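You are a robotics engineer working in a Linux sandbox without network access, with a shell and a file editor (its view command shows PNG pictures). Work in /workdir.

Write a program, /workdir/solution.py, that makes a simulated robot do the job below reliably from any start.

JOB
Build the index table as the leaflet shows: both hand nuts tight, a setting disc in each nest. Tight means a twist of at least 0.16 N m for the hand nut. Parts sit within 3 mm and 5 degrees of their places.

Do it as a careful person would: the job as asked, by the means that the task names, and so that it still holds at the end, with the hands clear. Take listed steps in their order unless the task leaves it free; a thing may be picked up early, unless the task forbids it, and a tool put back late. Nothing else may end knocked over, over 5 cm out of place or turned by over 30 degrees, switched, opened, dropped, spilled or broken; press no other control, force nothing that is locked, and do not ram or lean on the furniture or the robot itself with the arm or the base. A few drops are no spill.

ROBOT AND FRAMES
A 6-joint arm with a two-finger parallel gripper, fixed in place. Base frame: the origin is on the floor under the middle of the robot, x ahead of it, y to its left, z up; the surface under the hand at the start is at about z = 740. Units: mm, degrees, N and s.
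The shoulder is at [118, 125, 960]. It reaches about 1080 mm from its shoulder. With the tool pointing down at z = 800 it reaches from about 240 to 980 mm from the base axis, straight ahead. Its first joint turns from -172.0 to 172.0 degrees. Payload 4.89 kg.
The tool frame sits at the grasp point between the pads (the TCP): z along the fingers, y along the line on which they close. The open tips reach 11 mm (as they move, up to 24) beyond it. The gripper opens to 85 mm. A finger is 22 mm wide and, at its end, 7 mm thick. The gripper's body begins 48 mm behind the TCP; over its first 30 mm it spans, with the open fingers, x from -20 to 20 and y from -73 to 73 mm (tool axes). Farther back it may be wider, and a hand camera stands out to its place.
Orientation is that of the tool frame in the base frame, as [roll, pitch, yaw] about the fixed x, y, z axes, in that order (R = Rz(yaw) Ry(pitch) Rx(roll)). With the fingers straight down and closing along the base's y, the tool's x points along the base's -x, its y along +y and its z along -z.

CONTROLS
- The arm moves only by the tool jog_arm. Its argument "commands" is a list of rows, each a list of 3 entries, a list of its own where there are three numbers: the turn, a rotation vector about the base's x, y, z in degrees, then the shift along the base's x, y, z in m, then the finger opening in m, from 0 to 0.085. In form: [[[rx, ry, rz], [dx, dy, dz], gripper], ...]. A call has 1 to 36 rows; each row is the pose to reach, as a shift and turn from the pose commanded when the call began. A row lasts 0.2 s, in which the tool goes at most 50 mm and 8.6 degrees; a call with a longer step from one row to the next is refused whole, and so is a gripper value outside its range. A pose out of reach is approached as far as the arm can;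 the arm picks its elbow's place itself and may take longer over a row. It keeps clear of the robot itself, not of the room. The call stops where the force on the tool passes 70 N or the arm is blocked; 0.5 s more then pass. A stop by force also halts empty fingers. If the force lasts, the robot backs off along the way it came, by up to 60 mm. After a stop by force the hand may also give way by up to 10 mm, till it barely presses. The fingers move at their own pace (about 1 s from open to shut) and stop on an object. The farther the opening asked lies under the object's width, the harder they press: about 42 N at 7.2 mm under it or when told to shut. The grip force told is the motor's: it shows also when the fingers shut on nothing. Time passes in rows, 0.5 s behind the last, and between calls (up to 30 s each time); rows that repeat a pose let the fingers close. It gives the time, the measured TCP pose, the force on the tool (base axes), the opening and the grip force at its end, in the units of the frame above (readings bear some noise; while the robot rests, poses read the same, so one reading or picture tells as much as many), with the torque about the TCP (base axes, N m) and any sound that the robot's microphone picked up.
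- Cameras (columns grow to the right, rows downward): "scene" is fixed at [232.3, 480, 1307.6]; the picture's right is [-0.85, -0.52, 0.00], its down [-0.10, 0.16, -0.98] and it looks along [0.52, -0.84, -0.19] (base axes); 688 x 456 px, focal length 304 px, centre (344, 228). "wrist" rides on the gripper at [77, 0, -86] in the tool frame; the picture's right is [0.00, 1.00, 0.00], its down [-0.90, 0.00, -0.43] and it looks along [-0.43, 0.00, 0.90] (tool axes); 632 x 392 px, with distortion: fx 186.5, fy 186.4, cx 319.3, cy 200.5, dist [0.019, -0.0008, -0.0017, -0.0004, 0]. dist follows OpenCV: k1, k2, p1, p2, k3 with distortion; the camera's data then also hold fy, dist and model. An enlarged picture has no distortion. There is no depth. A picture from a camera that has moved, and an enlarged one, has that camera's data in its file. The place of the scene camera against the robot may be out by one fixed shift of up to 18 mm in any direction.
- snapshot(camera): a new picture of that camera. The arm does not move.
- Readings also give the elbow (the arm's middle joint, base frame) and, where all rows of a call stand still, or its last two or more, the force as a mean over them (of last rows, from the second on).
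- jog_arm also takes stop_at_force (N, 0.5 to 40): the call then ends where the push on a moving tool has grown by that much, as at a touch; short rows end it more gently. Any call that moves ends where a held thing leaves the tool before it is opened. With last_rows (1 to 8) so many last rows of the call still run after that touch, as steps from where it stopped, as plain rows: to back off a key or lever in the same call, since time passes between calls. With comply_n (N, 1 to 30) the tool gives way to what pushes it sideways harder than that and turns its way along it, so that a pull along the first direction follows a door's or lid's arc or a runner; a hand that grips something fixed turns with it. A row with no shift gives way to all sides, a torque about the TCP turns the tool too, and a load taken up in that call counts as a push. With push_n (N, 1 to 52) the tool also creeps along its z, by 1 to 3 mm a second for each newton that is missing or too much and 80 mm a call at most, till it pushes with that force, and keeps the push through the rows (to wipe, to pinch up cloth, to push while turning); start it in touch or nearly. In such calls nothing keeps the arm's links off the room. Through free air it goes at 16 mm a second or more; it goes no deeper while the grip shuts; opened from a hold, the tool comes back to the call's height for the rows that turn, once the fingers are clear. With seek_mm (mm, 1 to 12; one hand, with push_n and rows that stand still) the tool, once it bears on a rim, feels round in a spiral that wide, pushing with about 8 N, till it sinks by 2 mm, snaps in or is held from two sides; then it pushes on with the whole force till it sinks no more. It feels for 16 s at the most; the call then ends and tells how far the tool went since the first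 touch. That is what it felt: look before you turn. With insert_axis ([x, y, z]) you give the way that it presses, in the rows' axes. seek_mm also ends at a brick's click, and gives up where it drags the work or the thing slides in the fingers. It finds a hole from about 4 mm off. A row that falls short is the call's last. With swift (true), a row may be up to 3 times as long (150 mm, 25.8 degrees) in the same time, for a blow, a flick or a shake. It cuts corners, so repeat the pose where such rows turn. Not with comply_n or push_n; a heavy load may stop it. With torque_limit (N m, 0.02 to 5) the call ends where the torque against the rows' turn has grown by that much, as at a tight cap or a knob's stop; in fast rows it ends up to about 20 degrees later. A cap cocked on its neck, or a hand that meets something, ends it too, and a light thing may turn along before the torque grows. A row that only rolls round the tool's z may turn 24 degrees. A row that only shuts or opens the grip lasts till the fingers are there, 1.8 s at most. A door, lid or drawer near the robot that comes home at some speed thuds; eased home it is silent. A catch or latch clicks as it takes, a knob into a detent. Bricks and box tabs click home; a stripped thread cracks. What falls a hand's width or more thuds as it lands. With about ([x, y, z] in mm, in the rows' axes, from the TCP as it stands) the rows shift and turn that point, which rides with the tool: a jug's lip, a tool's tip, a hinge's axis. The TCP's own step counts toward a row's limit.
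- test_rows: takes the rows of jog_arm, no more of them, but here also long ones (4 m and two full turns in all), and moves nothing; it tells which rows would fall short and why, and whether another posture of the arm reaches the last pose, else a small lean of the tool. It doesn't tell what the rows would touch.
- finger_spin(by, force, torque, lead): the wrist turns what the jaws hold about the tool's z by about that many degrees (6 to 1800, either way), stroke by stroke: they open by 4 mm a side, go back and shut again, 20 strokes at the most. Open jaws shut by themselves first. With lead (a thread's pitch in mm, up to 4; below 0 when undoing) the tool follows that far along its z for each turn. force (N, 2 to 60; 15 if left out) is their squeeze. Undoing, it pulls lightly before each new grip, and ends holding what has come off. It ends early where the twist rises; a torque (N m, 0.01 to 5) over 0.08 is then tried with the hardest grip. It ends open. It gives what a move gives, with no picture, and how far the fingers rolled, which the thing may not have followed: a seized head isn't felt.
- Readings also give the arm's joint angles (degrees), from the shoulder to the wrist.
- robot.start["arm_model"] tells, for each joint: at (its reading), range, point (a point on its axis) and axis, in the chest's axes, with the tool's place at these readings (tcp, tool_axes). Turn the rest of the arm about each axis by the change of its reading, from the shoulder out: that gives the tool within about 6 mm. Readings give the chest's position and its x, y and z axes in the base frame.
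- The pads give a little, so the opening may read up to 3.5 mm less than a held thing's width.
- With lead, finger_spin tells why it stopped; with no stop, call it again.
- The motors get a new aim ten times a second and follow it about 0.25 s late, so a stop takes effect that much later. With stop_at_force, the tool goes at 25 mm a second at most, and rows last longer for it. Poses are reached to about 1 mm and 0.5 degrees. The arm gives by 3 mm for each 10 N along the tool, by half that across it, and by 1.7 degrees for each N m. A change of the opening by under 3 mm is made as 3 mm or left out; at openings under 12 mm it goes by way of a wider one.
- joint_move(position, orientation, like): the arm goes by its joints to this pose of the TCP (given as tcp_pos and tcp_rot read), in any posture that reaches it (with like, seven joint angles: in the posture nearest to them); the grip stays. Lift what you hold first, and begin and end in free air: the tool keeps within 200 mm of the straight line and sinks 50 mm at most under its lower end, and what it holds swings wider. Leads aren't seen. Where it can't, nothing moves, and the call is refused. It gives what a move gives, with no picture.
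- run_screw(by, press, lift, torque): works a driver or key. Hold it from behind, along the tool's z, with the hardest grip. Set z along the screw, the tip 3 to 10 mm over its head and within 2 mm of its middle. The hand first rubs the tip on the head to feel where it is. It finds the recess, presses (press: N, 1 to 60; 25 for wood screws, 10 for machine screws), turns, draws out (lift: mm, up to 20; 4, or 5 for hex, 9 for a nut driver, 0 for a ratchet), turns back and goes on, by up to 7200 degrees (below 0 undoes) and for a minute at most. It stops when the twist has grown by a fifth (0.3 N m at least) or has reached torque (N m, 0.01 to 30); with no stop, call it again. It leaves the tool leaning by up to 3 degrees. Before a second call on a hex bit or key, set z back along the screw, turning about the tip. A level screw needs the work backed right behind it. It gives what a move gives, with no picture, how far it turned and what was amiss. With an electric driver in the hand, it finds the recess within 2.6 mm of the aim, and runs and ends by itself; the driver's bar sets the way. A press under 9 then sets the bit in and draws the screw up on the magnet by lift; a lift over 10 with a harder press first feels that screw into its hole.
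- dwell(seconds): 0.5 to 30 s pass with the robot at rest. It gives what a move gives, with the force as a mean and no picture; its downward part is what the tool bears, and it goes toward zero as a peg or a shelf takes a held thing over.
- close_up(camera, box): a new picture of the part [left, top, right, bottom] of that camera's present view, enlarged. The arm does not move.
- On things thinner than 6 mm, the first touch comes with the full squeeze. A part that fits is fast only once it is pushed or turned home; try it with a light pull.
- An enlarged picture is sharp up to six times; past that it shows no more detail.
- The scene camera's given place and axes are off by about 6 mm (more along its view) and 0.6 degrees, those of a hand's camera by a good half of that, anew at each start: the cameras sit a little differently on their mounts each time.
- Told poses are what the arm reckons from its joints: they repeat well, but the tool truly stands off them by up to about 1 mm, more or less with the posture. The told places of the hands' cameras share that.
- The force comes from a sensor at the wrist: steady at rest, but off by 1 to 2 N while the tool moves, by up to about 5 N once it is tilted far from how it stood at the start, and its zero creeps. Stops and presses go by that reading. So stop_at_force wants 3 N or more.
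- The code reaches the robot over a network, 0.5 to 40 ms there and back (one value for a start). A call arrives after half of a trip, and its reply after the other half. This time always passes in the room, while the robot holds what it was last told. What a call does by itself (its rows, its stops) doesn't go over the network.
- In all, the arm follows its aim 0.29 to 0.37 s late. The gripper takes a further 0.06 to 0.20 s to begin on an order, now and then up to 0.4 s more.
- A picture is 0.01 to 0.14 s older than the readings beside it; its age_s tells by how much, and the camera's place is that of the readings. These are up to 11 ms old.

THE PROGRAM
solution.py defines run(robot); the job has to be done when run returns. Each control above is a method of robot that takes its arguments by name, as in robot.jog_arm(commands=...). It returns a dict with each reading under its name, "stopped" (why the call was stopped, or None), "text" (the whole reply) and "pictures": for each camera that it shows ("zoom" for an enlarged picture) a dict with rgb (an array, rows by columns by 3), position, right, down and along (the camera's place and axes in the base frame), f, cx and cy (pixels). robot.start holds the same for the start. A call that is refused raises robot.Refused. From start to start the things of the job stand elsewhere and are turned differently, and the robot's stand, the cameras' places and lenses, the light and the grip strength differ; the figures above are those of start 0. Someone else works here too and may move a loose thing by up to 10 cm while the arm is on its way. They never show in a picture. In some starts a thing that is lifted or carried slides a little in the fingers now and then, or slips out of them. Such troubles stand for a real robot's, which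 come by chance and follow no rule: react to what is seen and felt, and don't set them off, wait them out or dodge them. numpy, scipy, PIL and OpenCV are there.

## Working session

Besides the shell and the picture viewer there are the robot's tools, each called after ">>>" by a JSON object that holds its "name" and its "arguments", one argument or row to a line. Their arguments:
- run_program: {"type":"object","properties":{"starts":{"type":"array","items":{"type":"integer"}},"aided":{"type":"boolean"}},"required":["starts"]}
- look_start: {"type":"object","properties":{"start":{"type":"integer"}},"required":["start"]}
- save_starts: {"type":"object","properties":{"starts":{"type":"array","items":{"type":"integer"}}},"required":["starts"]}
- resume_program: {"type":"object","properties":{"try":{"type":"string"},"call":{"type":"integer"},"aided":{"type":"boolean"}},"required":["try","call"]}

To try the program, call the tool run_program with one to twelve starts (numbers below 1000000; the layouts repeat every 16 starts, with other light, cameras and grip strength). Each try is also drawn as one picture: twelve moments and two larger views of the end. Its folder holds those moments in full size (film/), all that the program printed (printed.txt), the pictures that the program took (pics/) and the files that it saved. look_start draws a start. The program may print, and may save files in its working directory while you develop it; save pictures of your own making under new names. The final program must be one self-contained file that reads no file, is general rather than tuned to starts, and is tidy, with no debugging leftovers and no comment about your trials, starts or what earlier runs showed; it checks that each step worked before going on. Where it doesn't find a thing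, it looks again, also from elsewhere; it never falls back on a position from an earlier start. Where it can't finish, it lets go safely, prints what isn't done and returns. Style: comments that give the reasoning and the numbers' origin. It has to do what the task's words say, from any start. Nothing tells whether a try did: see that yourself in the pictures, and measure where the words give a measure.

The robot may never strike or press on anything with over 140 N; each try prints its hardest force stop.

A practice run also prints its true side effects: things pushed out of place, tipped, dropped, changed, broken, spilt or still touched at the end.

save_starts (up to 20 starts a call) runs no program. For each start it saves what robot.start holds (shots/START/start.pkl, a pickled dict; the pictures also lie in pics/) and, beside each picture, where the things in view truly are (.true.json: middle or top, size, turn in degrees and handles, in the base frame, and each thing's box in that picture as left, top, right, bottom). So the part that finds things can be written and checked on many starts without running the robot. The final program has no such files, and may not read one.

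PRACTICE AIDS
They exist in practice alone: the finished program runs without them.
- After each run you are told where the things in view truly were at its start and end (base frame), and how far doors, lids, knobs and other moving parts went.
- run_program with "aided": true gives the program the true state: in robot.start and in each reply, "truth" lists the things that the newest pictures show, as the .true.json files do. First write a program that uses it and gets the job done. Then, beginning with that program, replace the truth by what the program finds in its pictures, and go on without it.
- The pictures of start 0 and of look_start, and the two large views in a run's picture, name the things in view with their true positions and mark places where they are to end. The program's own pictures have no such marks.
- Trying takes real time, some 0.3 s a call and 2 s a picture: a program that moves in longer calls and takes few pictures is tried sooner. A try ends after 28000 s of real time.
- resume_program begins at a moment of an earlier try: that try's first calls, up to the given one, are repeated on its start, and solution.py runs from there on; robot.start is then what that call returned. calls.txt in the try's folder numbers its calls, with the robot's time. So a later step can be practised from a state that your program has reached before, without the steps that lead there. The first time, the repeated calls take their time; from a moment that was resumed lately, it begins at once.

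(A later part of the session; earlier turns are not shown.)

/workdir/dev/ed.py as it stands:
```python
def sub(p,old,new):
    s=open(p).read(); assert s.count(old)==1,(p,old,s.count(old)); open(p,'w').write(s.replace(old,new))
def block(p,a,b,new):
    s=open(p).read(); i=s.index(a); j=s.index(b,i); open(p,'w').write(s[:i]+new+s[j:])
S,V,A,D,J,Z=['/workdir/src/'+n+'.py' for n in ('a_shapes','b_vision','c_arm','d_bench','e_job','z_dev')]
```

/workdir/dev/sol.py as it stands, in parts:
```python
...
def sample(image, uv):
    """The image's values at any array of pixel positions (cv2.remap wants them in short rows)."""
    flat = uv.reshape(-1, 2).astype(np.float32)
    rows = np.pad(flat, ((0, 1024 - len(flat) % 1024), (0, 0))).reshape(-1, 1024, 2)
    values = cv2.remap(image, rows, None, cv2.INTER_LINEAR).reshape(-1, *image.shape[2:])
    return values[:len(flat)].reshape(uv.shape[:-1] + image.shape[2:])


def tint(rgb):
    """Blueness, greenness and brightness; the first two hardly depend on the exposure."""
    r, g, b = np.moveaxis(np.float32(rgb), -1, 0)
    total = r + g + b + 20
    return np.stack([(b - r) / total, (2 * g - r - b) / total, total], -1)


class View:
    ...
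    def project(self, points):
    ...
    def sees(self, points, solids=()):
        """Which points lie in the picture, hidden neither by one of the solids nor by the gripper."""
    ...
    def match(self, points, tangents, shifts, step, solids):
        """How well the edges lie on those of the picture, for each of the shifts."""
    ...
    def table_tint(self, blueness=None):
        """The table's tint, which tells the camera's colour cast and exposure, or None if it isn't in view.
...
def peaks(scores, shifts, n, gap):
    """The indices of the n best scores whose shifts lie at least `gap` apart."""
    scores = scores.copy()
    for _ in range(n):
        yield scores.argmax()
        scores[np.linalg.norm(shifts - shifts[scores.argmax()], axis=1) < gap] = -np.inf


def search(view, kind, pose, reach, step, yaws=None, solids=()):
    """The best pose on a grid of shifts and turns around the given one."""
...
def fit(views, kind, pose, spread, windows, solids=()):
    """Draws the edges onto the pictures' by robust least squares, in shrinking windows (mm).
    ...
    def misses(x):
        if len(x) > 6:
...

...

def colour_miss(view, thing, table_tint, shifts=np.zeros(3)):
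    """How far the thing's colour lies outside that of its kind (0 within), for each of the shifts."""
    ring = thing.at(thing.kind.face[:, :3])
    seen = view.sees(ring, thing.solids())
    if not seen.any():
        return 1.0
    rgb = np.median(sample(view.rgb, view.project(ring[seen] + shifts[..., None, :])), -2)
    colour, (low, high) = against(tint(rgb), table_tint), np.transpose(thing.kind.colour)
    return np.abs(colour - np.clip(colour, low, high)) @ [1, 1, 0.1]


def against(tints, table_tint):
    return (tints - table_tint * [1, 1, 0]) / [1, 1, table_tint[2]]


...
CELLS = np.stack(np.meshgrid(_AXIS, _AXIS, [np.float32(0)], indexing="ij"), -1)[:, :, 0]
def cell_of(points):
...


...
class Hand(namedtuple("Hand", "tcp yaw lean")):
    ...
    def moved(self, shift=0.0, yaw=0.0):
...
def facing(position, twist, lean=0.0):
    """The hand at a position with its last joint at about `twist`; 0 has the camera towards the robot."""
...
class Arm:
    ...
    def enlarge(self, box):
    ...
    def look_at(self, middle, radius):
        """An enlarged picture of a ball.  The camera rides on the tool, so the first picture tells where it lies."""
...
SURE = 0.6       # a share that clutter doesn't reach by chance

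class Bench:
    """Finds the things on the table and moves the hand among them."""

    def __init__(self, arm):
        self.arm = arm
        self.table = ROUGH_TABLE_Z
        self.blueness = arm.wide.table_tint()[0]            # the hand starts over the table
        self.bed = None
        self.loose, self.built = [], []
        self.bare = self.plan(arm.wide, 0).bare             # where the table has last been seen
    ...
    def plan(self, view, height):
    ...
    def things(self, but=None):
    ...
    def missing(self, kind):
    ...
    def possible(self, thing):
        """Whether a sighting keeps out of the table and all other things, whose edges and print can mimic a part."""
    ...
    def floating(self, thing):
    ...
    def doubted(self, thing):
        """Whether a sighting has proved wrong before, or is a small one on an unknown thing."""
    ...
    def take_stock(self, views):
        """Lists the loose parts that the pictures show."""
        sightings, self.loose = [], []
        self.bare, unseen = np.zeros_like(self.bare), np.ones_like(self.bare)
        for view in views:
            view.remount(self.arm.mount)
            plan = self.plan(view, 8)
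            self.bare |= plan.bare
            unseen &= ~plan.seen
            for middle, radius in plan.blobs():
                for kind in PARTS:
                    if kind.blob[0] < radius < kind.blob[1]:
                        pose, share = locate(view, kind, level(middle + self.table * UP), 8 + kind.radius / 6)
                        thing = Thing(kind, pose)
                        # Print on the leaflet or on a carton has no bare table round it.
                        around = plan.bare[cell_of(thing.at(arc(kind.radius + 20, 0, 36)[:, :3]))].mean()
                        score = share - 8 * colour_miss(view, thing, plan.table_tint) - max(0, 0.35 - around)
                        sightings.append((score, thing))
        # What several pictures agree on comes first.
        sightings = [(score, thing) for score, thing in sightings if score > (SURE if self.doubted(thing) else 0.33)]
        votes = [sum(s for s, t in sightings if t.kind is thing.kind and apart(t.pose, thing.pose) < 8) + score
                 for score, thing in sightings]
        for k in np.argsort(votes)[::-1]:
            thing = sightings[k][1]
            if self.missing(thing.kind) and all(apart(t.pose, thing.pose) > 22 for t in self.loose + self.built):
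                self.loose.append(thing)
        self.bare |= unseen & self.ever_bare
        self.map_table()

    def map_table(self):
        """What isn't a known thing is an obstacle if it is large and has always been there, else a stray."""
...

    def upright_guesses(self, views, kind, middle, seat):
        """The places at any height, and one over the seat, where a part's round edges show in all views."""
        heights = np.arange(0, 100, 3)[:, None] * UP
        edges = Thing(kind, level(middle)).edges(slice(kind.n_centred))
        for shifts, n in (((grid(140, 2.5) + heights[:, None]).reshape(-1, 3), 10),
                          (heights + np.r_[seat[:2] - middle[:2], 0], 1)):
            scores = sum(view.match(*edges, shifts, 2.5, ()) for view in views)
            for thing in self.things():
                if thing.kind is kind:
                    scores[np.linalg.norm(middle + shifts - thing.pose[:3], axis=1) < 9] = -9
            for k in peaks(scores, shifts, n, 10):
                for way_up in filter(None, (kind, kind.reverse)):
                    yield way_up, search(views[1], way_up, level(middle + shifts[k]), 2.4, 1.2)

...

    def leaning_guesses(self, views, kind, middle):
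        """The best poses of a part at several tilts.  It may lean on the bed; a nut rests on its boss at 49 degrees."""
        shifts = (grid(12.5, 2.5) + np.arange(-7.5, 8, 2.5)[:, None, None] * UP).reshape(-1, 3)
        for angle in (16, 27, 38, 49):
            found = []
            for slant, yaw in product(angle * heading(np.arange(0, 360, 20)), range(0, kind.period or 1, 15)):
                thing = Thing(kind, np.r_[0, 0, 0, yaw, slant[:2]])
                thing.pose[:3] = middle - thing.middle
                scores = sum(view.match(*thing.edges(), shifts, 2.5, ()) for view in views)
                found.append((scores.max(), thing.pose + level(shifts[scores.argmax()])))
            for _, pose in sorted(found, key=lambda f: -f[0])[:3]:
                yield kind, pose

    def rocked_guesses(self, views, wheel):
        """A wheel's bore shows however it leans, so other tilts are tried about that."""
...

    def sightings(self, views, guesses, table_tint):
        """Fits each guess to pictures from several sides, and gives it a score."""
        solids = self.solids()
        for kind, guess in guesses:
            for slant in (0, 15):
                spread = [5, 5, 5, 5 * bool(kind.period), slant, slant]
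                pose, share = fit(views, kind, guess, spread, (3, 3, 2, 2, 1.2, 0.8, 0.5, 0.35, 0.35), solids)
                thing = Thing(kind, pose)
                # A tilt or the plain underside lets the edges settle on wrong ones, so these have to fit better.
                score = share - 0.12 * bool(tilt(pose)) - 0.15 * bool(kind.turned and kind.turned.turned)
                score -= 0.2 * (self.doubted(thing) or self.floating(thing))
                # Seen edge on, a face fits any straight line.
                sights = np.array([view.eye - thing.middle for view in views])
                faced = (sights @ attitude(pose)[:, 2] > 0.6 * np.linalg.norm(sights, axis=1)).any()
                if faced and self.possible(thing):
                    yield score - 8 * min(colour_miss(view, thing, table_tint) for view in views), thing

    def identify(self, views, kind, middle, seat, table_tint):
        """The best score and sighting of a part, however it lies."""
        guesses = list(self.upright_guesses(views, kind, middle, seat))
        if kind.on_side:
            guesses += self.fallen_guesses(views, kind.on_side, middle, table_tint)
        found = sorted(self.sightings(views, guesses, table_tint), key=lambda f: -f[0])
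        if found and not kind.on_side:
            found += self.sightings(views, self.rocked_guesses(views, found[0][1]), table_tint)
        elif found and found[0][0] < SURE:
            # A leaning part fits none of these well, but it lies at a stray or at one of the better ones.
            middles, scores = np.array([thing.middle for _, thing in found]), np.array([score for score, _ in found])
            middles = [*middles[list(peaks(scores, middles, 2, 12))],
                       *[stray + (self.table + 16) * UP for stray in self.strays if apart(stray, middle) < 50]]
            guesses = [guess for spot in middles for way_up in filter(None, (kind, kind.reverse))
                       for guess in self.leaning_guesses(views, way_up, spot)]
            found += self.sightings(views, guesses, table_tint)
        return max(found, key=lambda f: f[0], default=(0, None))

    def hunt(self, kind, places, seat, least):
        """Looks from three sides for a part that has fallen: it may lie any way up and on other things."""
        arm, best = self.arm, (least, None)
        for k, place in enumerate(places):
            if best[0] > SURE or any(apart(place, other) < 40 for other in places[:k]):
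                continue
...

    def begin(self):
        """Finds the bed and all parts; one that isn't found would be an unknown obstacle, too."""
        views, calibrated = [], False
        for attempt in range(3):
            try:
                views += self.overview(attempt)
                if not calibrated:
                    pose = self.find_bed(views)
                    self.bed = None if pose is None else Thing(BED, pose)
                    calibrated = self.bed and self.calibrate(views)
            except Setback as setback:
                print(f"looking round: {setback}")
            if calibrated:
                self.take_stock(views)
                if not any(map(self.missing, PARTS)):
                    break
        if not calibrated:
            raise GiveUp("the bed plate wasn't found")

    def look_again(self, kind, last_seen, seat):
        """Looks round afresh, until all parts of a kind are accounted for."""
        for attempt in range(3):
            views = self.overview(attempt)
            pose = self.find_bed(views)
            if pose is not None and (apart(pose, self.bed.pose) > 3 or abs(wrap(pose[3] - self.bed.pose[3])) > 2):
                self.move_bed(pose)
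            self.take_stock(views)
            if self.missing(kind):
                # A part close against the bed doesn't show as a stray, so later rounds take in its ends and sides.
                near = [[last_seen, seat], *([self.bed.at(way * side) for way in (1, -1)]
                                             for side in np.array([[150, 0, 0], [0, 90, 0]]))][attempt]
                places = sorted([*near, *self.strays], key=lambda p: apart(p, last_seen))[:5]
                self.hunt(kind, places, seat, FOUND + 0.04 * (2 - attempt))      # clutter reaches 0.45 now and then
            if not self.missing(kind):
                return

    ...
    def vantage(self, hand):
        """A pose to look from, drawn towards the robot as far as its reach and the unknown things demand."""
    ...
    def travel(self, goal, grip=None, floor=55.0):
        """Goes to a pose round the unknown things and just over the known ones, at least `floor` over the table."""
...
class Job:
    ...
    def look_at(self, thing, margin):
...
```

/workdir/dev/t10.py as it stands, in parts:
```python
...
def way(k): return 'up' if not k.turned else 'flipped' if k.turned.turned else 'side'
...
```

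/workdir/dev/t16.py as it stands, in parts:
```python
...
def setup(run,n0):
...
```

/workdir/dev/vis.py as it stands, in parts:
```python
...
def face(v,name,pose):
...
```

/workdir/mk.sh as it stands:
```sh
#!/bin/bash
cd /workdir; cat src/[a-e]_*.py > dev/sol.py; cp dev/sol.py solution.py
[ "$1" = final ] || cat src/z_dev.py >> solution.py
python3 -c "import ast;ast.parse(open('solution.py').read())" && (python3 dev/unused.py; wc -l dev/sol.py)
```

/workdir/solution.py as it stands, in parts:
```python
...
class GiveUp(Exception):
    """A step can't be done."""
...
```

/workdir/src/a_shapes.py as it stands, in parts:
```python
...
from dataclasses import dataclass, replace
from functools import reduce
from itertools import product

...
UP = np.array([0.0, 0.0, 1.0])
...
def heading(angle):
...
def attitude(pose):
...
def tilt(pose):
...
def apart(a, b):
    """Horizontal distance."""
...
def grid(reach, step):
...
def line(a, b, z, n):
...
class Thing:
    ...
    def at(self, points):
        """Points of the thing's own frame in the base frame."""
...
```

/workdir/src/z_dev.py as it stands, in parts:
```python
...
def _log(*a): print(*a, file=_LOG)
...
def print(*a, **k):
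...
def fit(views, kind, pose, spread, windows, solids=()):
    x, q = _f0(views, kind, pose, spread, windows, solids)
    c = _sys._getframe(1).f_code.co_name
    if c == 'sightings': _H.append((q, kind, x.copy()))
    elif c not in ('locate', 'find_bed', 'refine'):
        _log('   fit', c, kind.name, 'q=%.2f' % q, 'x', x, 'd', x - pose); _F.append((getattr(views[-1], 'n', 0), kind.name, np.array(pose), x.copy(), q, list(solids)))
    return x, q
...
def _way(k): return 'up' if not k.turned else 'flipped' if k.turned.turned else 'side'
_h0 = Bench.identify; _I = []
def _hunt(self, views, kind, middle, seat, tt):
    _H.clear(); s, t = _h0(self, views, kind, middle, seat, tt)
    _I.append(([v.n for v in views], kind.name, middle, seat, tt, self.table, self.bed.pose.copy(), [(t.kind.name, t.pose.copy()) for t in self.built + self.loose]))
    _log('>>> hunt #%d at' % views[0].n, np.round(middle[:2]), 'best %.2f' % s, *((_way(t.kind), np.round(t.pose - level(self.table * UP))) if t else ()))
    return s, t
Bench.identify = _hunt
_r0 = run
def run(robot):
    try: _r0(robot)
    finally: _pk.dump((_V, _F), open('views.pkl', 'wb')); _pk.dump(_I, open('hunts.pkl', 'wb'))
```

```bash
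cd /workdir; cp -r src dev/src_035; cat > /tmp/e4.py <<'E'
from ed import *
block(V,'def colour_miss(','def against(','''def colour_miss(views, thing, table_tint, solids=(), shifts=np.zeros(3)):
    """How far the thing's colour lies outside that of its kind (0 within), for each of the shifts.
    Glare may spoil the worst of several views, so that one is left out."""
    ring, (low, high), misses = thing.at(thing.kind.face[:, :3]), np.transpose(thing.kind.colour), []
    for view in views:
        seen = view.sees(ring, [*solids, *thing.solids()])
        if seen.any():
            rgb = np.median(sample(view.rgb, view.project(ring[seen] + shifts[..., None, :])), -2)
            colour = against(tint(rgb), table_tint)
            misses.append(np.abs(colour - np.clip(colour, low, high)) @ [1, 1, 0.1])
    return np.sort(misses, 0)[(len(misses) - 1) // 2] if misses else 1.0


''')
sub(S,'from functools import reduce\n','')
sub(D,'''                        score = share - 8 * colour_miss(view, thing, plan.table_tint) - max(0, 0.35 - around)
''','''                        score = share - 8 * colour_miss([view], thing, plan.table_tint) - max(0, 0.35 - around)
                        score += 0.1 * any(t.kind is kind and apart(t.pose, pose) < 6 for t in before)
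''')
sub(D,'''        sightings, self.loose = [], []
''','''        sightings, before, self.loose = [], self.loose, []
''')
block(D,'    def upright_guesses(','    def leaning_guesses(','''    # ---- finding a part that has fallen

    def look_round(self, middle, radius):
        """Pictures of a ball from three sides, and the table's tint."""
        views = []
        for twist in (-100, 0, 100):
            hand = facing(np.r_[middle[:2], self.table + 190], twist)
            self.travel(self.vantage(hand.moved(-15 * heading(hand.yaw))), floor=140)
            views.append(self.arm.look_at(middle, radius))
        return views, self.arm.enlarge([130, 0, 510, 235]).table_tint(self.blueness)

    def upright_guesses(self, views, kind, place, reach, n):
        """The best places at any height where a part's round edges show in all views."""
        middle = np.r_[place[:2], self.table]
        shifts = (grid(reach, 2.5) + np.arange(0, 100, 3)[:, None, None] * UP).reshape(-1, 3)
        edges = Thing(kind, level(middle)).edges(slice(kind.n_centred))
        scores = sum(view.match(*edges, shifts, 2.5, ()) for view in views)
        for thing in self.things():
            if thing.kind is kind:
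                scores[np.linalg.norm(middle + shifts - thing.pose[:3], axis=1) < 9] = -9
        for k in peaks(scores, shifts, n, 10):
            for way_up in filter(None, (kind, kind.reverse)):
                yield way_up, search(views[1], way_up, level(middle + shifts[k]), 2.4, 1.2)

    def fallen_guesses(self, views, kind, place, reach, table_tint):
        """The best places of a part on its side, resting on whatever is under it, and the best for each direction."""
        relief, cloud = np.zeros(CELLS.shape[:2], np.float32), self.cloud()
        np.maximum.at(relief, cell_of(cloud), cloud[:, 2] - self.table)
        middle, shifts, yaws = np.r_[place[:2], self.table], grid(reach, 2.5), np.arange(0, kind.period, 12)
        shifts[:, 2] = cv2.dilate(relief, np.ones((3, 3)))[cell_of(middle + shifts)]
        # Two arcs are easily mimicked by other things' edges, so the colour counts here already.
        scores = np.array([sum(view.match(*thing.edges(), shifts, 2.5, ()) for view in views)
                           - 8 * colour_miss(views, thing, table_tint, (), shifts)
                           for thing in (Thing(kind, level(middle, yaw)) for yaw in yaws)])
        best = [(scores[:, k].argmax(), k) for k in peaks(scores.max(0), shifts, reach // 12, 10)]
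        for direction, k in {*best, *enumerate(scores.argmax(1))}:
            yield kind, level(middle + shifts[k], yaws[direction])

''')
block(D,'    def sightings(','    def begin(self):','''    def sightings(self, views, guesses, table_tint):
        """Fits the guesses to pictures from several sides.  Returns scores and things, the best first."""
        solids, found = self.solids(), []
        for (kind, guess), slant in product(guesses, (0, 15)):
            spread = [5, 5, 5, 5 * bool(kind.period), slant, slant]
            thing = Thing(kind, fit(views, kind, guess, spread, (3, 3, 2, 2, 1.2, 0.8, 0.8), solids)[0])
            # Seen edge on, a face fits any straight line.
            sights = np.array([view.eye - thing.middle for view in views])
            faced = (sights @ attitude(thing.pose)[:, 2] > 0.6 * np.linalg.norm(sights, axis=1)).any()
            if faced and self.possible(thing):
                # The views disagree by about half a mm, so each judges the edges with that much play.
                shares = [fit([view], kind, thing.pose, [0.5, 0.5, 0, 0, 0, 0], (0.6, 0.35), solids)[1] for view in views]
                score = sum(shares) / max(2, np.count_nonzero(shares)) - 8 * colour_miss(views, thing, table_tint, solids)
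                # A tilt or the plain underside lets the edges settle on wrong ones, so these have to fit better.
                score -= 0.1 * bool(tilt(thing.pose)) + 0.15 * bool(kind.turned and kind.turned.turned)
                found.append((score - 0.2 * (self.doubted(thing) or self.floating(thing)), thing))
        return sorted(found, key=lambda f: -f[0])

    def leads(self, views, table_tint, kind, place, seat):
        """The likeliest spots for a part within 140 mm of a place: two for an upright one, two for one on its side."""
        ways = [[*self.upright_guesses(views, kind, place, 140, 10), *self.upright_guesses(views, kind, seat, 0, 1)]]
        if kind.on_side:
            ways.append(self.fallen_guesses(views, kind.on_side, place, 140, table_tint))
        best = [f for guesses in ways for f in distinct(self.sightings(views, guesses, table_tint))[:2]]
        return [thing.middle for score, thing in sorted(best, key=lambda f: -f[0]) if score > 0.15]

    def identify(self, views, table_tint, kind, spot):
        """The best score and sighting of a part close to a spot, however it lies."""
        guesses = list(self.upright_guesses(views, kind, spot, 15, 3))
        if kind.on_side:
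            guesses += self.fallen_guesses(views, kind.on_side, spot, 15, table_tint)
        found = self.sightings(views, guesses, table_tint)
        if found and not kind.on_side:
            found += self.sightings(views, self.rocked_guesses(views, found[0][1]), table_tint)
        elif kind.on_side and not (found and found[0][0] > SURE):
            # A leaning part fits none of these well, but it lies at the spot or at the best of them.
            for _, thing in distinct([(1, Thing(kind, level(spot - kind.height / 2 * UP))), *found[:1]]):
                for way_up in filter(None, (kind, kind.reverse)):
                    found += self.sightings(views, self.leaning_guesses(views, way_up, thing.middle), table_tint)
        return max(found, key=lambda f: f[0], default=(0, None))

    def hunt(self, kind, places, seat, least):
        """Looks closely at the strays, and at whatever resembles a missing part round some places."""
        def spots():
            yield from (stray + (self.table + 14) * UP for stray in sorted(self.strays, key=lambda s: apart(s, seat))[:4])
            for k, place in enumerate(places):
                if all(apart(place, other) > 40 for other in places[:k]):
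                    yield from self.leads(*self.look_round(np.r_[place[:2], self.table + 40], 140), kind, place, seat)

        examined = []
        for spot in spots():
            if all(np.linalg.norm(spot - other) > 10 for other in examined):
                examined.append(spot)
                score, thing = self.identify(*self.look_round(spot, kind.radius + 30), kind, spot)
                if score > least:
                    thing.pose[2] = max(thing.pose[2], self.table)
                    self.loose.append(thing)
                    self.map_table()
                if not self.missing(kind):
                    return

    # ---- keeping track

''')
sub(D,'''                near = [[last_seen, seat], *([self.bed.at(way * side) for way in (1, -1)]
                                             for side in np.array([[150, 0, 0], [0, 90, 0]]))][attempt]
                places = sorted([*near, *self.strays], key=lambda p: apart(p, last_seen))[:5]
''','''                places = [[last_seen, seat], *([self.bed.at(way * side) for way in (1, -1)]
                                               for side in np.array([[150, 0, 0], [0, 90, 0]]))][attempt]
''')
sub(D,'''class Bench:
''','''def distinct(found):
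    """Those of some sightings, the best first, that don't lie at the place of a better one."""
    return [(score, thing) for k, (score, thing) in enumerate(found)
            if all(np.linalg.norm(thing.middle - other.middle) > 10 for _, other in found[:k])]


class Bench:
''')
block(Z,'_h0 = Bench.identify','_r0 = run','''_h0 = Bench.identify; _I = []
def _state(self, views, kind, spot, seat, tt):
    _I.append(([v.n for v in views], kind.name, spot, seat, tt, self.table, self.bed.pose.copy(), [(t.kind.name, t.pose.copy()) for t in self.built + self.loose]))
def _hunt(self, views, tt, kind, spot):
    _state(self, views, kind, spot, None, tt); s, t = _h0(self, views, tt, kind, spot)
    _log('>>> hunt #%d at' % views[0].n, np.round(spot), 'best %.2f' % s, *((_way(t.kind), np.round(t.pose - level(self.table * UP))) if t else ()))
    return s, t
Bench.identify = _hunt
_ld0 = Bench.leads
def _leads(self, views, tt, kind, place, seat):
    _state(self, views, kind, place, seat, tt); r = _ld0(self, views, tt, kind, place, seat)
    _log('>>> hunt #%d wide' % views[0].n, np.round(place[:2]), np.round(r).tolist())
    return r
Bench.leads = _leads
''')
sub(Z,"if c == 'sightings': _H.append((q, kind, x.copy()))","if c in ('sightings', '<listcomp>'): pass")
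E
PYTHONPATH=dev python3 /tmp/e4.py; ./mk.sh; awk 'length>120{print FILENAME":"FNR": "length}' src/[a-e]*.py | tr '\n' ' '; cd dev; cat > t18.py <<'E'
from t16 import *
for a in sys.argv[1:]:
    run,n0,true=a.split(':'); true=np.array(eval(true),float); b,vs,kind,mid,seat,tt=setup(run,int(n0)); t0=time.time()
    r=b.leads(vs,tt,kind,mid,seat); t1=time.time(); s,t=b.identify(vs,tt,kind,true)
    print(a,kind.name,[('*' if apart(p,true)<15 else '')+str(p.round().astype(int).tolist()) for p in r],'%.0fs'%(t1-t0),'| %.2f'%s,t and way(t.kind),t and t.pose.round().astype(int).tolist(),'%.0fs'%(time.time()-t1),flush=True)
E
python3 t18.py 035_start20:1193:422,-474,758 035_start20:1263:422,-474,758 035_start20:524:787,-143,748 035_start20:127:316,-553,769 035_start20:248:500,-518,790 034_start22:283:431,-392,753 > /tmp/a.txt 2>&1 & python3 t18.py 035_start38:360:390,-535,770 035_start38:384:390,-535,770  035_start22:604:382,-600,758 035_start22:282:497,-483,815 035_start38:93:484,-629,780 034_start18:444:664,-582,756; wait; cat /tmp/a.txt
```

```text
1749 dev/sol.py
src/d_bench.py:251: 122 src/d_bench.py:252: 122 src/d_bench.py:284: 122 035_start38:360:390,-535,770 hand nut ['[366, -519, 757]', '[567, -557, 754]', '[362, -538, 770]'] 14s | 0.42 side [378, -524, 759, 5, 0, 0] 25s
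035_start38:384:390,-535,770 hand nut ['[364, -521, 771]', '[391, -567, 768]', '*[384, -538, 764]', '[452, -537, 843]'] 15s | 0.58 up [396, -530, 764, 11, 27, -41] 26s
035_start22:604:382,-600,758 setting disc ['*[380, -603, 754]', '[531, -509, 836]', '[397, -534, 772]', '[401, -591, 783]'] 20s | 0.40 up [383, -600, 752, 0, 17, -18] 5s
035_start22:282:497,-483,815 hand nut ['*[497, -483, 816]', '[559, -543, 822]', '[562, -553, 767]'] 14s | 0.90 up [497, -483, 805, 5, 0, 0] 3s
035_start38:93:484,-629,780 star wheel ['*[486, -640, 780]', '[476, -603, 770]'] 4s | 0.74 up [484, -629, 767, 57, 21, 4] 8s
034_start18:444:664,-582,756 hand nut ['[645, -585, 757]', '[442, -571, 779]', '[626, -608, 834]'] 15s | 0.37 side [650, -590, 741, 174, 0, 8] 24s
035_start20:1193:422,-474,758 setting disc ['*[422, -473, 756]', '[533, -424, 828]', '[568, -607, 763]', '[488, -511, 827]'] 20s | 0.42 up [424, -476, 749, 0, -15, -19] 5s
035_start20:1263:422,-474,758 setting disc ['[592, -466, 828]', '[540, -419, 830]', '[608, -438, 780]', '[662, -507, 767]'] 20s | 0.47 side [423, -471, 736, 2, 0, 0] 4s
035_start20:524:787,-143,748 disc nest ['*[787, -143, 748]', '[717, -39, 754]', '[727, -58, 783]', '*[791, -133, 772]'] 24s | 0.43 up [787, -143, 740, 0, 0, 0] 10s
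035_start20:127:316,-553,769 driver wheel ['*[316, -553, 769]'] 6s | 0.76 up [320, -554, 750, 472, -4, -10] 14s
035_start20:248:500,-518,790 hand nut ['*[500, -518, 791]', '[557, -623, 763]', '[575, -613, 760]'] 14s | 0.79 up [500, -518, 780, 3, 0, 0] 4s
034_start22:283:431,-392,753 hand nut ['[394, -525, 774]', '[405, -508, 795]'] 14s | 0.55 up [435, -385, 746, 36, 41, -26] 16s
```

```bash
cd /workdir; cat > /tmp/e5.py <<'E'
from ed import *
sub(D,'''                shares = [fit([view], kind, thing.pose, [0.5, 0.5, 0, 0, 0, 0], (0.6, 0.35), solids)[1] for view in views]
                score = sum(shares) / max(2, np.count_nonzero(shares)) - 8 * colour_miss(views, thing, table_tint, solids)
''','''                shares = [fit([view], kind, thing.pose, [0.5, 0.5, 0, 0, 0, 0], (0.6, 0.35), solids)[1]
                          for view in views]
                score = sum(shares) / max(2, np.count_nonzero(shares))
                score -= 8 * colour_miss(views, thing, table_tint, solids)
''')
sub(D,'''            yield from (stray + (self.table + 14) * UP for stray in sorted(self.strays, key=lambda s: apart(s, seat))[:4])
''','''            for stray in sorted(self.strays, key=lambda s: apart(s, places[0]))[:4]:
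                yield stray + (self.table + 14) * UP
''')
E
PYTHONPATH=dev python3 /tmp/e5.py; ./mk.sh; cat > dev/x_limit.py <<'E'

# ---- bounds the real time of a test
import time as _tm
_T0 = _tm.process_time(); _lr0 = Bench.look_round; _NL = [0]
def _lr(self, middle, radius):
    _NL[0] += 1
    if _NL[0] > 36: raise GiveUp('test budget used up')
    return _lr0(self, middle, radius)
Bench.look_round = _lr
E
cat dev/x_drop.py dev/x_limit.py >> solution.py; echo "_P = {k: 0.15 for k in _P}; _P['hand nut'] = 0.6; _P['setting disc'] = 0.6; _P['disc nest'] = 0.5; _P['tall bush'] = _P['short bush'] = _P['toothed pulley'] = 0.4" >> solution.py
```

```text
1752 dev/sol.py
```

>>> {"name": "run_program", "arguments": {
  "starts": [17,20,23,24,25,38]
}}

```text
start 17: the program ran to its end; ended at 1328 s after 751 calls; force stops 0; side effects: none; picture: runs/036_start17/film.png
truly, at the start (base frame, mm): bed plate middle [548.0, -517.0, 788.0], turned 137.0 degrees; short bush middle [381.0, -389.0, 745.0], turned 41.0 degrees; tall bush middle [577.0, -238.0, 748.0], turned 68.0 degrees; driver wheel middle [228.0, -665.0, 759.0], turned -139.0 degrees; star wheel middle [436.0, -712.0, 755.0], turned -131.0 degrees; toothed pulley middle [316.0, -586.0, 750.0], turned -61.0 degrees; dial plate middle [985.0, -344.0, 753.0], turned 104.0 degrees; disc nest middle [706.0, -348.0, 748.0], turned -127.0 degrees; setting disc middle [294.0, -790.0, 746.0], turned -77.0 degrees; disc nest middle [688.0, -236.0, 748.0], turned -114.0 degrees; setting disc middle [154.0, -787.0, 746.0], turned -139.0 degrees; disc nest middle [851.0, -461.0, 748.0], turned -121.0 degrees; setting disc middle [226.0, -983.0, 746.0], turned -84.0 degrees; disc nest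 middle [805.0, -125.0, 748.0], turned 45.0 degrees; setting disc middle [175.0, -886.0, 746.0], turned 119.0 degrees; hand nut middle [77.0, -756.0, 750.0], turned 23.0 degrees
truly, at the end (base frame, mm): bed plate middle [548.0, -516.0, 788.0], turned 137.0 degrees; driver wheel middle [503.0, -475.0, 786.0], turned 136.0 degrees; star wheel middle [588.0, -554.0, 788.0], turned -133.0 degrees; toothed pulley middle [511.0, -482.0, 808.0], turned -44.0 degrees; dial plate middle [588.0, -554.0, 810.0], turned 47.0 degrees; disc nest middle [536.0, -556.0, 813.0], turned -130.0 degrees; setting disc middle [535.0, -556.0, 823.0], turned -32.0 degrees; disc nest middle [640.0, -552.0, 813.0], turned -84.0 degrees; setting disc middle [589.0, -606.0, 823.0], turned 113.0 degrees; disc nest middle [590.0, -606.0, 813.0], turned -107.0 degrees; setting disc middle [587.0, -502.0, 823.0], turned -69.0 degrees; disc nest middle [586.0, -502.0, 813.0], turned -11.0 degrees; setting disc middle [640.0, -552.0, 823.0], turned 122.0 degrees; hand nut middle [588.0, -554.0, 834.0], turned 69.0 degrees; hand nut middle [511.0, -482.0, 829.0], turned 7.0 degrees; leaflet middle [736.0, -722.0, 873.0], turned -137.0 degrees
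short bush: injected drop at 87 mm
driver wheel: injected drop at 8 mm
hand nut on the driver post: injected drop at 9 mm
hand nut on the driver post: the hand nut lay upside down
dial plate: the part left the fingers
disc nest 2: injected drop at 70 mm
disc nest 2: the disc nest isn't where it was
setting disc 2: injected drop at 89 mm
setting disc 3: injected drop at 119 mm
All steps are done.

start 20: the program ran to its end; ended at 2366 s after 1063 calls; force stops 0; side effects: none; picture: runs/036_start20/film.png
truly, at the start (base frame, mm): bed plate middle [505.0, -515.0, 788.0], turned -132.0 degrees; driver wheel middle [150.0, -559.0, 759.0], turned -34.0 degrees; star wheel middle [339.0, -697.0, 755.0], turned -119.0 degrees; dial plate middle [604.0, -207.0, 753.0], turned -137.0 degrees; setting disc middle [212.0, -735.0, 746.0], turned 41.0 degrees; setting disc middle [65.0, -806.0, 746.0], turned -162.0 degrees; disc nest middle [787.0, -143.0, 748.0], turned 55.0 degrees; setting disc middle [297.0, -971.0, 746.0], turned -105.0 degrees; setting disc middle [302.0, -834.0, 746.0], turned 61.0 degrees; hand nut middle [93.0, -717.0, 750.0], turned -6.0 degrees
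truly, at the end (base frame, mm): bed plate middle [504.0, -515.0, 788.0], turned -132.0 degrees; driver wheel middle [463.0, -561.0, 786.0], turned -133.0 degrees; toothed pulley middle [471.0, -553.0, 808.0], turned -134.0 degrees; dial plate middle [541.0, -474.0, 810.0], turned -131.0 degrees; disc nest middle [592.0, -471.0, 813.0], turned 45.0 degrees; setting disc middle [545.0, -526.0, 823.0], turned 40.0 degrees; disc nest middle [545.0, -526.0, 813.0], turned 167.0 degrees; setting disc middle [488.0, -478.0, 823.0], turned -49.0 degrees; disc nest middle [538.0, -422.0, 813.0], turned 12.0 degrees; setting disc middle [537.0, -423.0, 823.0], turned -74.0 degrees; disc nest middle [489.0, -478.0, 813.0], turned 46.0 degrees; setting disc middle [592.0, -471.0, 823.0], turned -180.0 degrees; hand nut middle [541.0, -474.0, 834.0], turned 27.0 degrees; hand nut middle [471.0, -552.0, 829.0], turned -78.0 degrees; leaflet middle [614.0, -721.0, 873.0], turned -134.0 degrees
short bush: injected drop at 11 mm
toothed pulley: injected drop at 60 mm
hand nut on the driver post: injected drop at 6 mm
dial plate: injected drop at 98 mm
dial plate: the dial plate isn't where it was
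disc nest 1: injected drop at 1 mm
disc nest 3: injected drop at 33 mm
disc nest 3: the disc nest isn't where it was
setting disc 2: injected drop at 76 mm
setting disc 3: injected drop at 9 mm
setting disc 4: injected drop at 105 mm
All steps are done.

start 23: the program ran to its end; ended at 1423 s after 792 calls; force stops 0; side effects: none; picture: runs/036_start23/film.png
truly, at the start (base frame, mm): bed plate middle [437.0, -552.0, 788.0], turned -159.0 degrees; short bush middle [322.0, -400.0, 745.0], turned 156.0 degrees; tall bush middle [408.0, -353.0, 748.0], turned 51.0 degrees; driver wheel middle [140.0, -650.0, 759.0], turned -128.0 degrees; star wheel middle [249.0, -766.0, 755.0], turned -43.0 degrees; toothed pulley middle [291.0, -451.0, 750.0], turned -124.0 degrees; dial plate middle [557.0, -243.0, 753.0], turned 48.0 degrees; disc nest middle [861.0, -410.0, 748.0], turned 98.0 degrees; setting disc middle [106.0, -870.0, 746.0], turned 40.0 degrees; disc nest middle [637.0, -426.0, 748.0], turned -115.0 degrees; setting disc middle [-8.0, -773.0, 746.0], turned 26.0 degrees; disc nest middle [756.0, -345.0, 748.0], turned -28.0 degrees; setting disc middle [435.0, -917.0, 746.0], turned 149.0 degrees; disc nest middle [862.0, -248.0, 748.0], turned -79.0 degrees; setting disc middle [172.0, -913.0, 746.0], turned -66.0 degrees; hand nut middle [179.0, -518.0, 750.0], turned 89.0 degrees
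truly, at the end (base frame, mm): bed plate middle [437.0, -552.0, 788.0], turned -159.0 degrees; driver wheel middle [380.0, -573.0, 786.0], turned -160.0 degrees; star wheel middle [488.0, -533.0, 788.0], turned -70.0 degrees; toothed pulley middle [390.0, -569.0, 808.0], turned -69.0 degrees; dial plate middle [488.0, -533.0, 810.0], turned 21.0 degrees; disc nest middle [509.0, -485.0, 813.0], turned 63.0 degrees; setting disc middle [509.0, -485.0, 823.0], turned 99.0 degrees; disc nest middle [467.0, -580.0, 813.0], turned -145.0 degrees; setting disc middle [440.0, -511.0, 823.0], turned 79.0 degrees; disc nest middle [536.0, -554.0, 813.0], turned -13.0 degrees; setting disc middle [466.0, -580.0, 823.0], turned 117.0 degrees; disc nest middle [440.0, -511.0, 813.0], turned -79.0 degrees; setting disc middle [535.0, -554.0, 823.0], turned 9.0 degrees; hand nut middle [488.0, -533.0, 834.0], turned 107.0 degrees; hand nut middle [390.0, -570.0, 829.0], turned 129.0 degrees; leaflet middle [686.0, -746.0, 873.0], turned -124.0 degrees
driver wheel: injected drop at 54 mm
star wheel: injected drop at 79 mm
toothed pulley: injected drop at 111 mm
hand nut on the driver post: injected drop at 43 mm
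disc nest 2: injected drop at 104 mm
disc nest 3: the part left the fingers
setting disc 1: injected drop at 76 mm
setting disc 3: injected drop at 60 mm
setting disc 4: injected drop at 28 mm
All steps are done.

start 24: the program ran to its end; ended at 1990 s after 646 calls; force stops 0; side effects: it nut1 on the floor; picture: runs/036_start24/film.png
truly, at the start (base frame, mm): bed plate middle [508.0, -503.0, 788.0], turned -127.0 degrees; short bush middle [396.0, -347.0, 745.0], turned -156.0 degrees; tall bush middle [625.0, -576.0, 748.0], turned -5.0 degrees; driver wheel middle [174.0, -552.0, 759.0], turned 62.0 degrees; star wheel middle [334.0, -761.0, 755.0], turned 34.0 degrees; toothed pulley middle [441.0, -298.0, 750.0], turned 63.0 degrees; dial plate middle [650.0, -201.0, 753.0], turned -40.0 degrees; disc nest middle [719.0, -357.0, 748.0], turned 103.0 degrees; setting disc middle [73.0, -640.0, 746.0], turned -55.0 degrees; disc nest middle [816.0, -269.0, 748.0], turned -35.0 degrees; setting disc middle [145.0, -802.0, 746.0], turned -136.0 degrees; disc nest middle [873.0, -165.0, 748.0], turned 47.0 degrees; setting disc middle [224.0, -844.0, 746.0], turned -105.0 degrees; disc nest middle [913.0, -319.0, 748.0], turned 12.0 degrees; setting disc middle [106.0, -726.0, 746.0], turned 60.0 degrees; hand nut middle [531.0, -774.0, 750.0], turned 3.0 degrees
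truly, at the end (base frame, mm): bed plate middle [508.0, -503.0, 788.0], turned -127.0 degrees; driver wheel middle [471.0, -552.0, 786.0], turned -128.0 degrees; star wheel middle [541.0, -460.0, 788.0], turned 53.0 degrees; toothed pulley middle [478.0, -544.0, 808.0], turned 140.0 degrees; dial plate middle [541.0, -460.0, 810.0], turned -37.0 degrees; disc nest middle [719.0, -357.0, 748.0], turned 103.0 degrees; setting disc middle [73.0, -640.0, 746.0], turned -55.0 degrees; disc nest middle [816.0, -269.0, 748.0], turned -35.0 degrees; setting disc middle [145.0, -802.0, 746.0], turned -136.0 degrees; disc nest middle [873.0, -165.0, 748.0], turned 47.0 degrees; setting disc middle [224.0, -844.0, 746.0], turned -105.0 degrees; disc nest middle [913.0, -319.0, 748.0], turned 12.0 degrees; setting disc middle [106.0, -726.0, 746.0], turned 60.0 degrees; hand nut middle [478.0, -543.0, 829.0], turned -36.0 degrees; leaflet middle [778.0, -641.0, 873.0], turned -138.0 degrees
tall bush: injected drop at 88 mm
short bush: injected drop at 44 mm
short bush: the short bush isn't where it was
hand nut on the driver post: injected drop at 30 mm
hand nut on the star post: the hand nut lies out of reach
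hand nut on the star post: the hand nut lies out of reach
Not done (test budget used up): hand nut on the star post, disc nest 1, disc nest 2, disc nest 3, disc nest 4, setting disc 1, setting disc 2, setting disc 3, setting disc 4

start 25: the program ran to its end; ended at 1216 s after 705 calls; force stops 0; side effects: none; picture: runs/036_start25/film.png
truly, at the start (base frame, mm): bed plate middle [486.0, -453.0, 788.0], turned -127.0 degrees; short bush middle [574.0, -597.0, 745.0], turned -158.0 degrees; tall bush middle [485.0, -267.0, 748.0], turned 37.0 degrees; driver wheel middle [229.0, -598.0, 759.0], turned -135.0 degrees; star wheel middle [347.0, -677.0, 755.0], turned 42.0 degrees; toothed pulley middle [141.0, -541.0, 750.0], turned 24.0 degrees; dial plate middle [666.0, -232.0, 753.0], turned 136.0 degrees; disc nest middle [928.0, -237.0, 748.0], turned 59.0 degrees; setting disc middle [93.0, -758.0, 746.0], turned 132.0 degrees; disc nest middle [757.0, -318.0, 748.0], turned -135.0 degrees; setting disc middle [96.0, -642.0, 746.0], turned 91.0 degrees; disc nest middle [843.0, -459.0, 748.0], turned 16.0 degrees; setting disc middle [384.0, -790.0, 746.0], turned 141.0 degrees; disc nest middle [809.0, -94.0, 748.0], turned -143.0 degrees; setting disc middle [259.0, -776.0, 746.0], turned -178.0 degrees; hand nut middle [350.0, -344.0, 750.0], turned 148.0 degrees
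truly, at the end (base frame, mm): bed plate middle [486.0, -454.0, 788.0], turned -127.0 degrees; driver wheel middle [449.0, -502.0, 786.0], turned -128.0 degrees; toothed pulley middle [455.0, -493.0, 808.0], turned 142.0 degrees; dial plate middle [519.0, -409.0, 810.0], turned 143.0 degrees; disc nest middle [467.0, -416.0, 813.0], turned 74.0 degrees; setting disc middle [467.0, -416.0, 823.0], turned -138.0 degrees; disc nest middle [526.0, -461.0, 813.0], turned -150.0 degrees; setting disc middle [512.0, -358.0, 823.0], turned 161.0 degrees; disc nest middle [570.0, -402.0, 813.0], turned 128.0 degrees; setting disc middle [526.0, -461.0, 823.0], turned 56.0 degrees; disc nest middle [512.0, -358.0, 813.0], turned -173.0 degrees; setting disc middle [570.0, -402.0, 823.0], turned 166.0 degrees; hand nut middle [456.0, -494.0, 829.0], turned 106.0 degrees; hand nut middle [519.0, -410.0, 834.0], turned -120.0 degrees; leaflet middle [670.0, -729.0, 873.0], turned -131.0 degrees
tall bush: the tall bush isn't where it was
hand nut on the driver post: injected drop at 78 mm
dial plate: injected drop at 21 mm
dial plate: the dial plate isn't where it was
hand nut on the star post: injected drop at 64 mm
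disc nest 2: injected drop at 42 mm
setting disc 1: injected drop at 7 mm
setting disc 2: injected drop at 56 mm
setting disc 3: injected drop at 43 mm
All steps are done.

start 38: the program ran to its end; ended at 1019 s after 573 calls; force stops 0; side effects: none; picture: runs/036_start38/film.png
truly, at the start (base frame, mm): bed plate middle [502.0, -498.0, 788.0], turned -137.0 degrees; short bush middle [695.0, -490.0, 745.0], turned 46.0 degrees; tall bush middle [478.0, -301.0, 748.0], turned -100.0 degrees; driver wheel middle [226.0, -604.0, 759.0], turned -136.0 degrees; star wheel middle [355.0, -729.0, 755.0], turned -127.0 degrees; toothed pulley middle [273.0, -478.0, 750.0], turned -65.0 degrees; dial plate middle [651.0, -175.0, 753.0], turned 40.0 degrees; disc nest middle [699.0, -362.0, 748.0], turned 23.0 degrees; setting disc middle [182.0, -867.0, 746.0], turned -17.0 degrees; disc nest middle [843.0, -399.0, 748.0], turned 37.0 degrees; setting disc middle [427.0, -883.0, 746.0], turned 179.0 degrees; disc nest middle [758.0, -77.0, 748.0], turned 127.0 degrees; setting disc middle [157.0, -731.0, 746.0], turned 172.0 degrees; disc nest middle [822.0, -306.0, 748.0], turned 39.0 degrees; setting disc middle [581.0, -592.0, 746.0], turned -40.0 degrees; hand nut middle [117.0, -665.0, 750.0], turned -136.0 degrees
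truly, at the end (base frame, mm): bed plate middle [502.0, -497.0, 788.0], turned -137.0 degrees; driver wheel middle [457.0, -539.0, 786.0], turned -137.0 degrees; toothed pulley middle [465.0, -531.0, 808.0], turned 42.0 degrees; dial plate middle [542.0, -460.0, 810.0], turned 43.0 degrees; disc nest middle [540.0, -512.0, 813.0], turned 8.0 degrees; setting disc middle [490.0, -458.0, 823.0], turned 58.0 degrees; disc nest middle [594.0, -461.0, 813.0], turned 80.0 degrees; setting disc middle [594.0, -462.0, 823.0], turned -121.0 degrees; disc nest middle [490.0, -458.0, 813.0], turned 127.0 degrees; setting disc middle [543.0, -408.0, 823.0], turned -158.0 degrees; disc nest middle [544.0, -408.0, 813.0], turned 9.0 degrees; setting disc middle [540.0, -512.0, 823.0], turned -25.0 degrees; hand nut middle [542.0, -460.0, 834.0], turned -113.0 degrees; hand nut middle [465.0, -532.0, 829.0], turned 6.0 degrees; leaflet middle [743.0, -683.0, 873.0], turned -136.0 degrees
driver wheel: the driver wheel isn't where it was
star wheel: injected drop at 98 mm
star wheel: the star wheel isn't where it was
hand nut on the star post: injected drop at 81 mm
disc nest 2: injected drop at 100 mm
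All steps are done.
```

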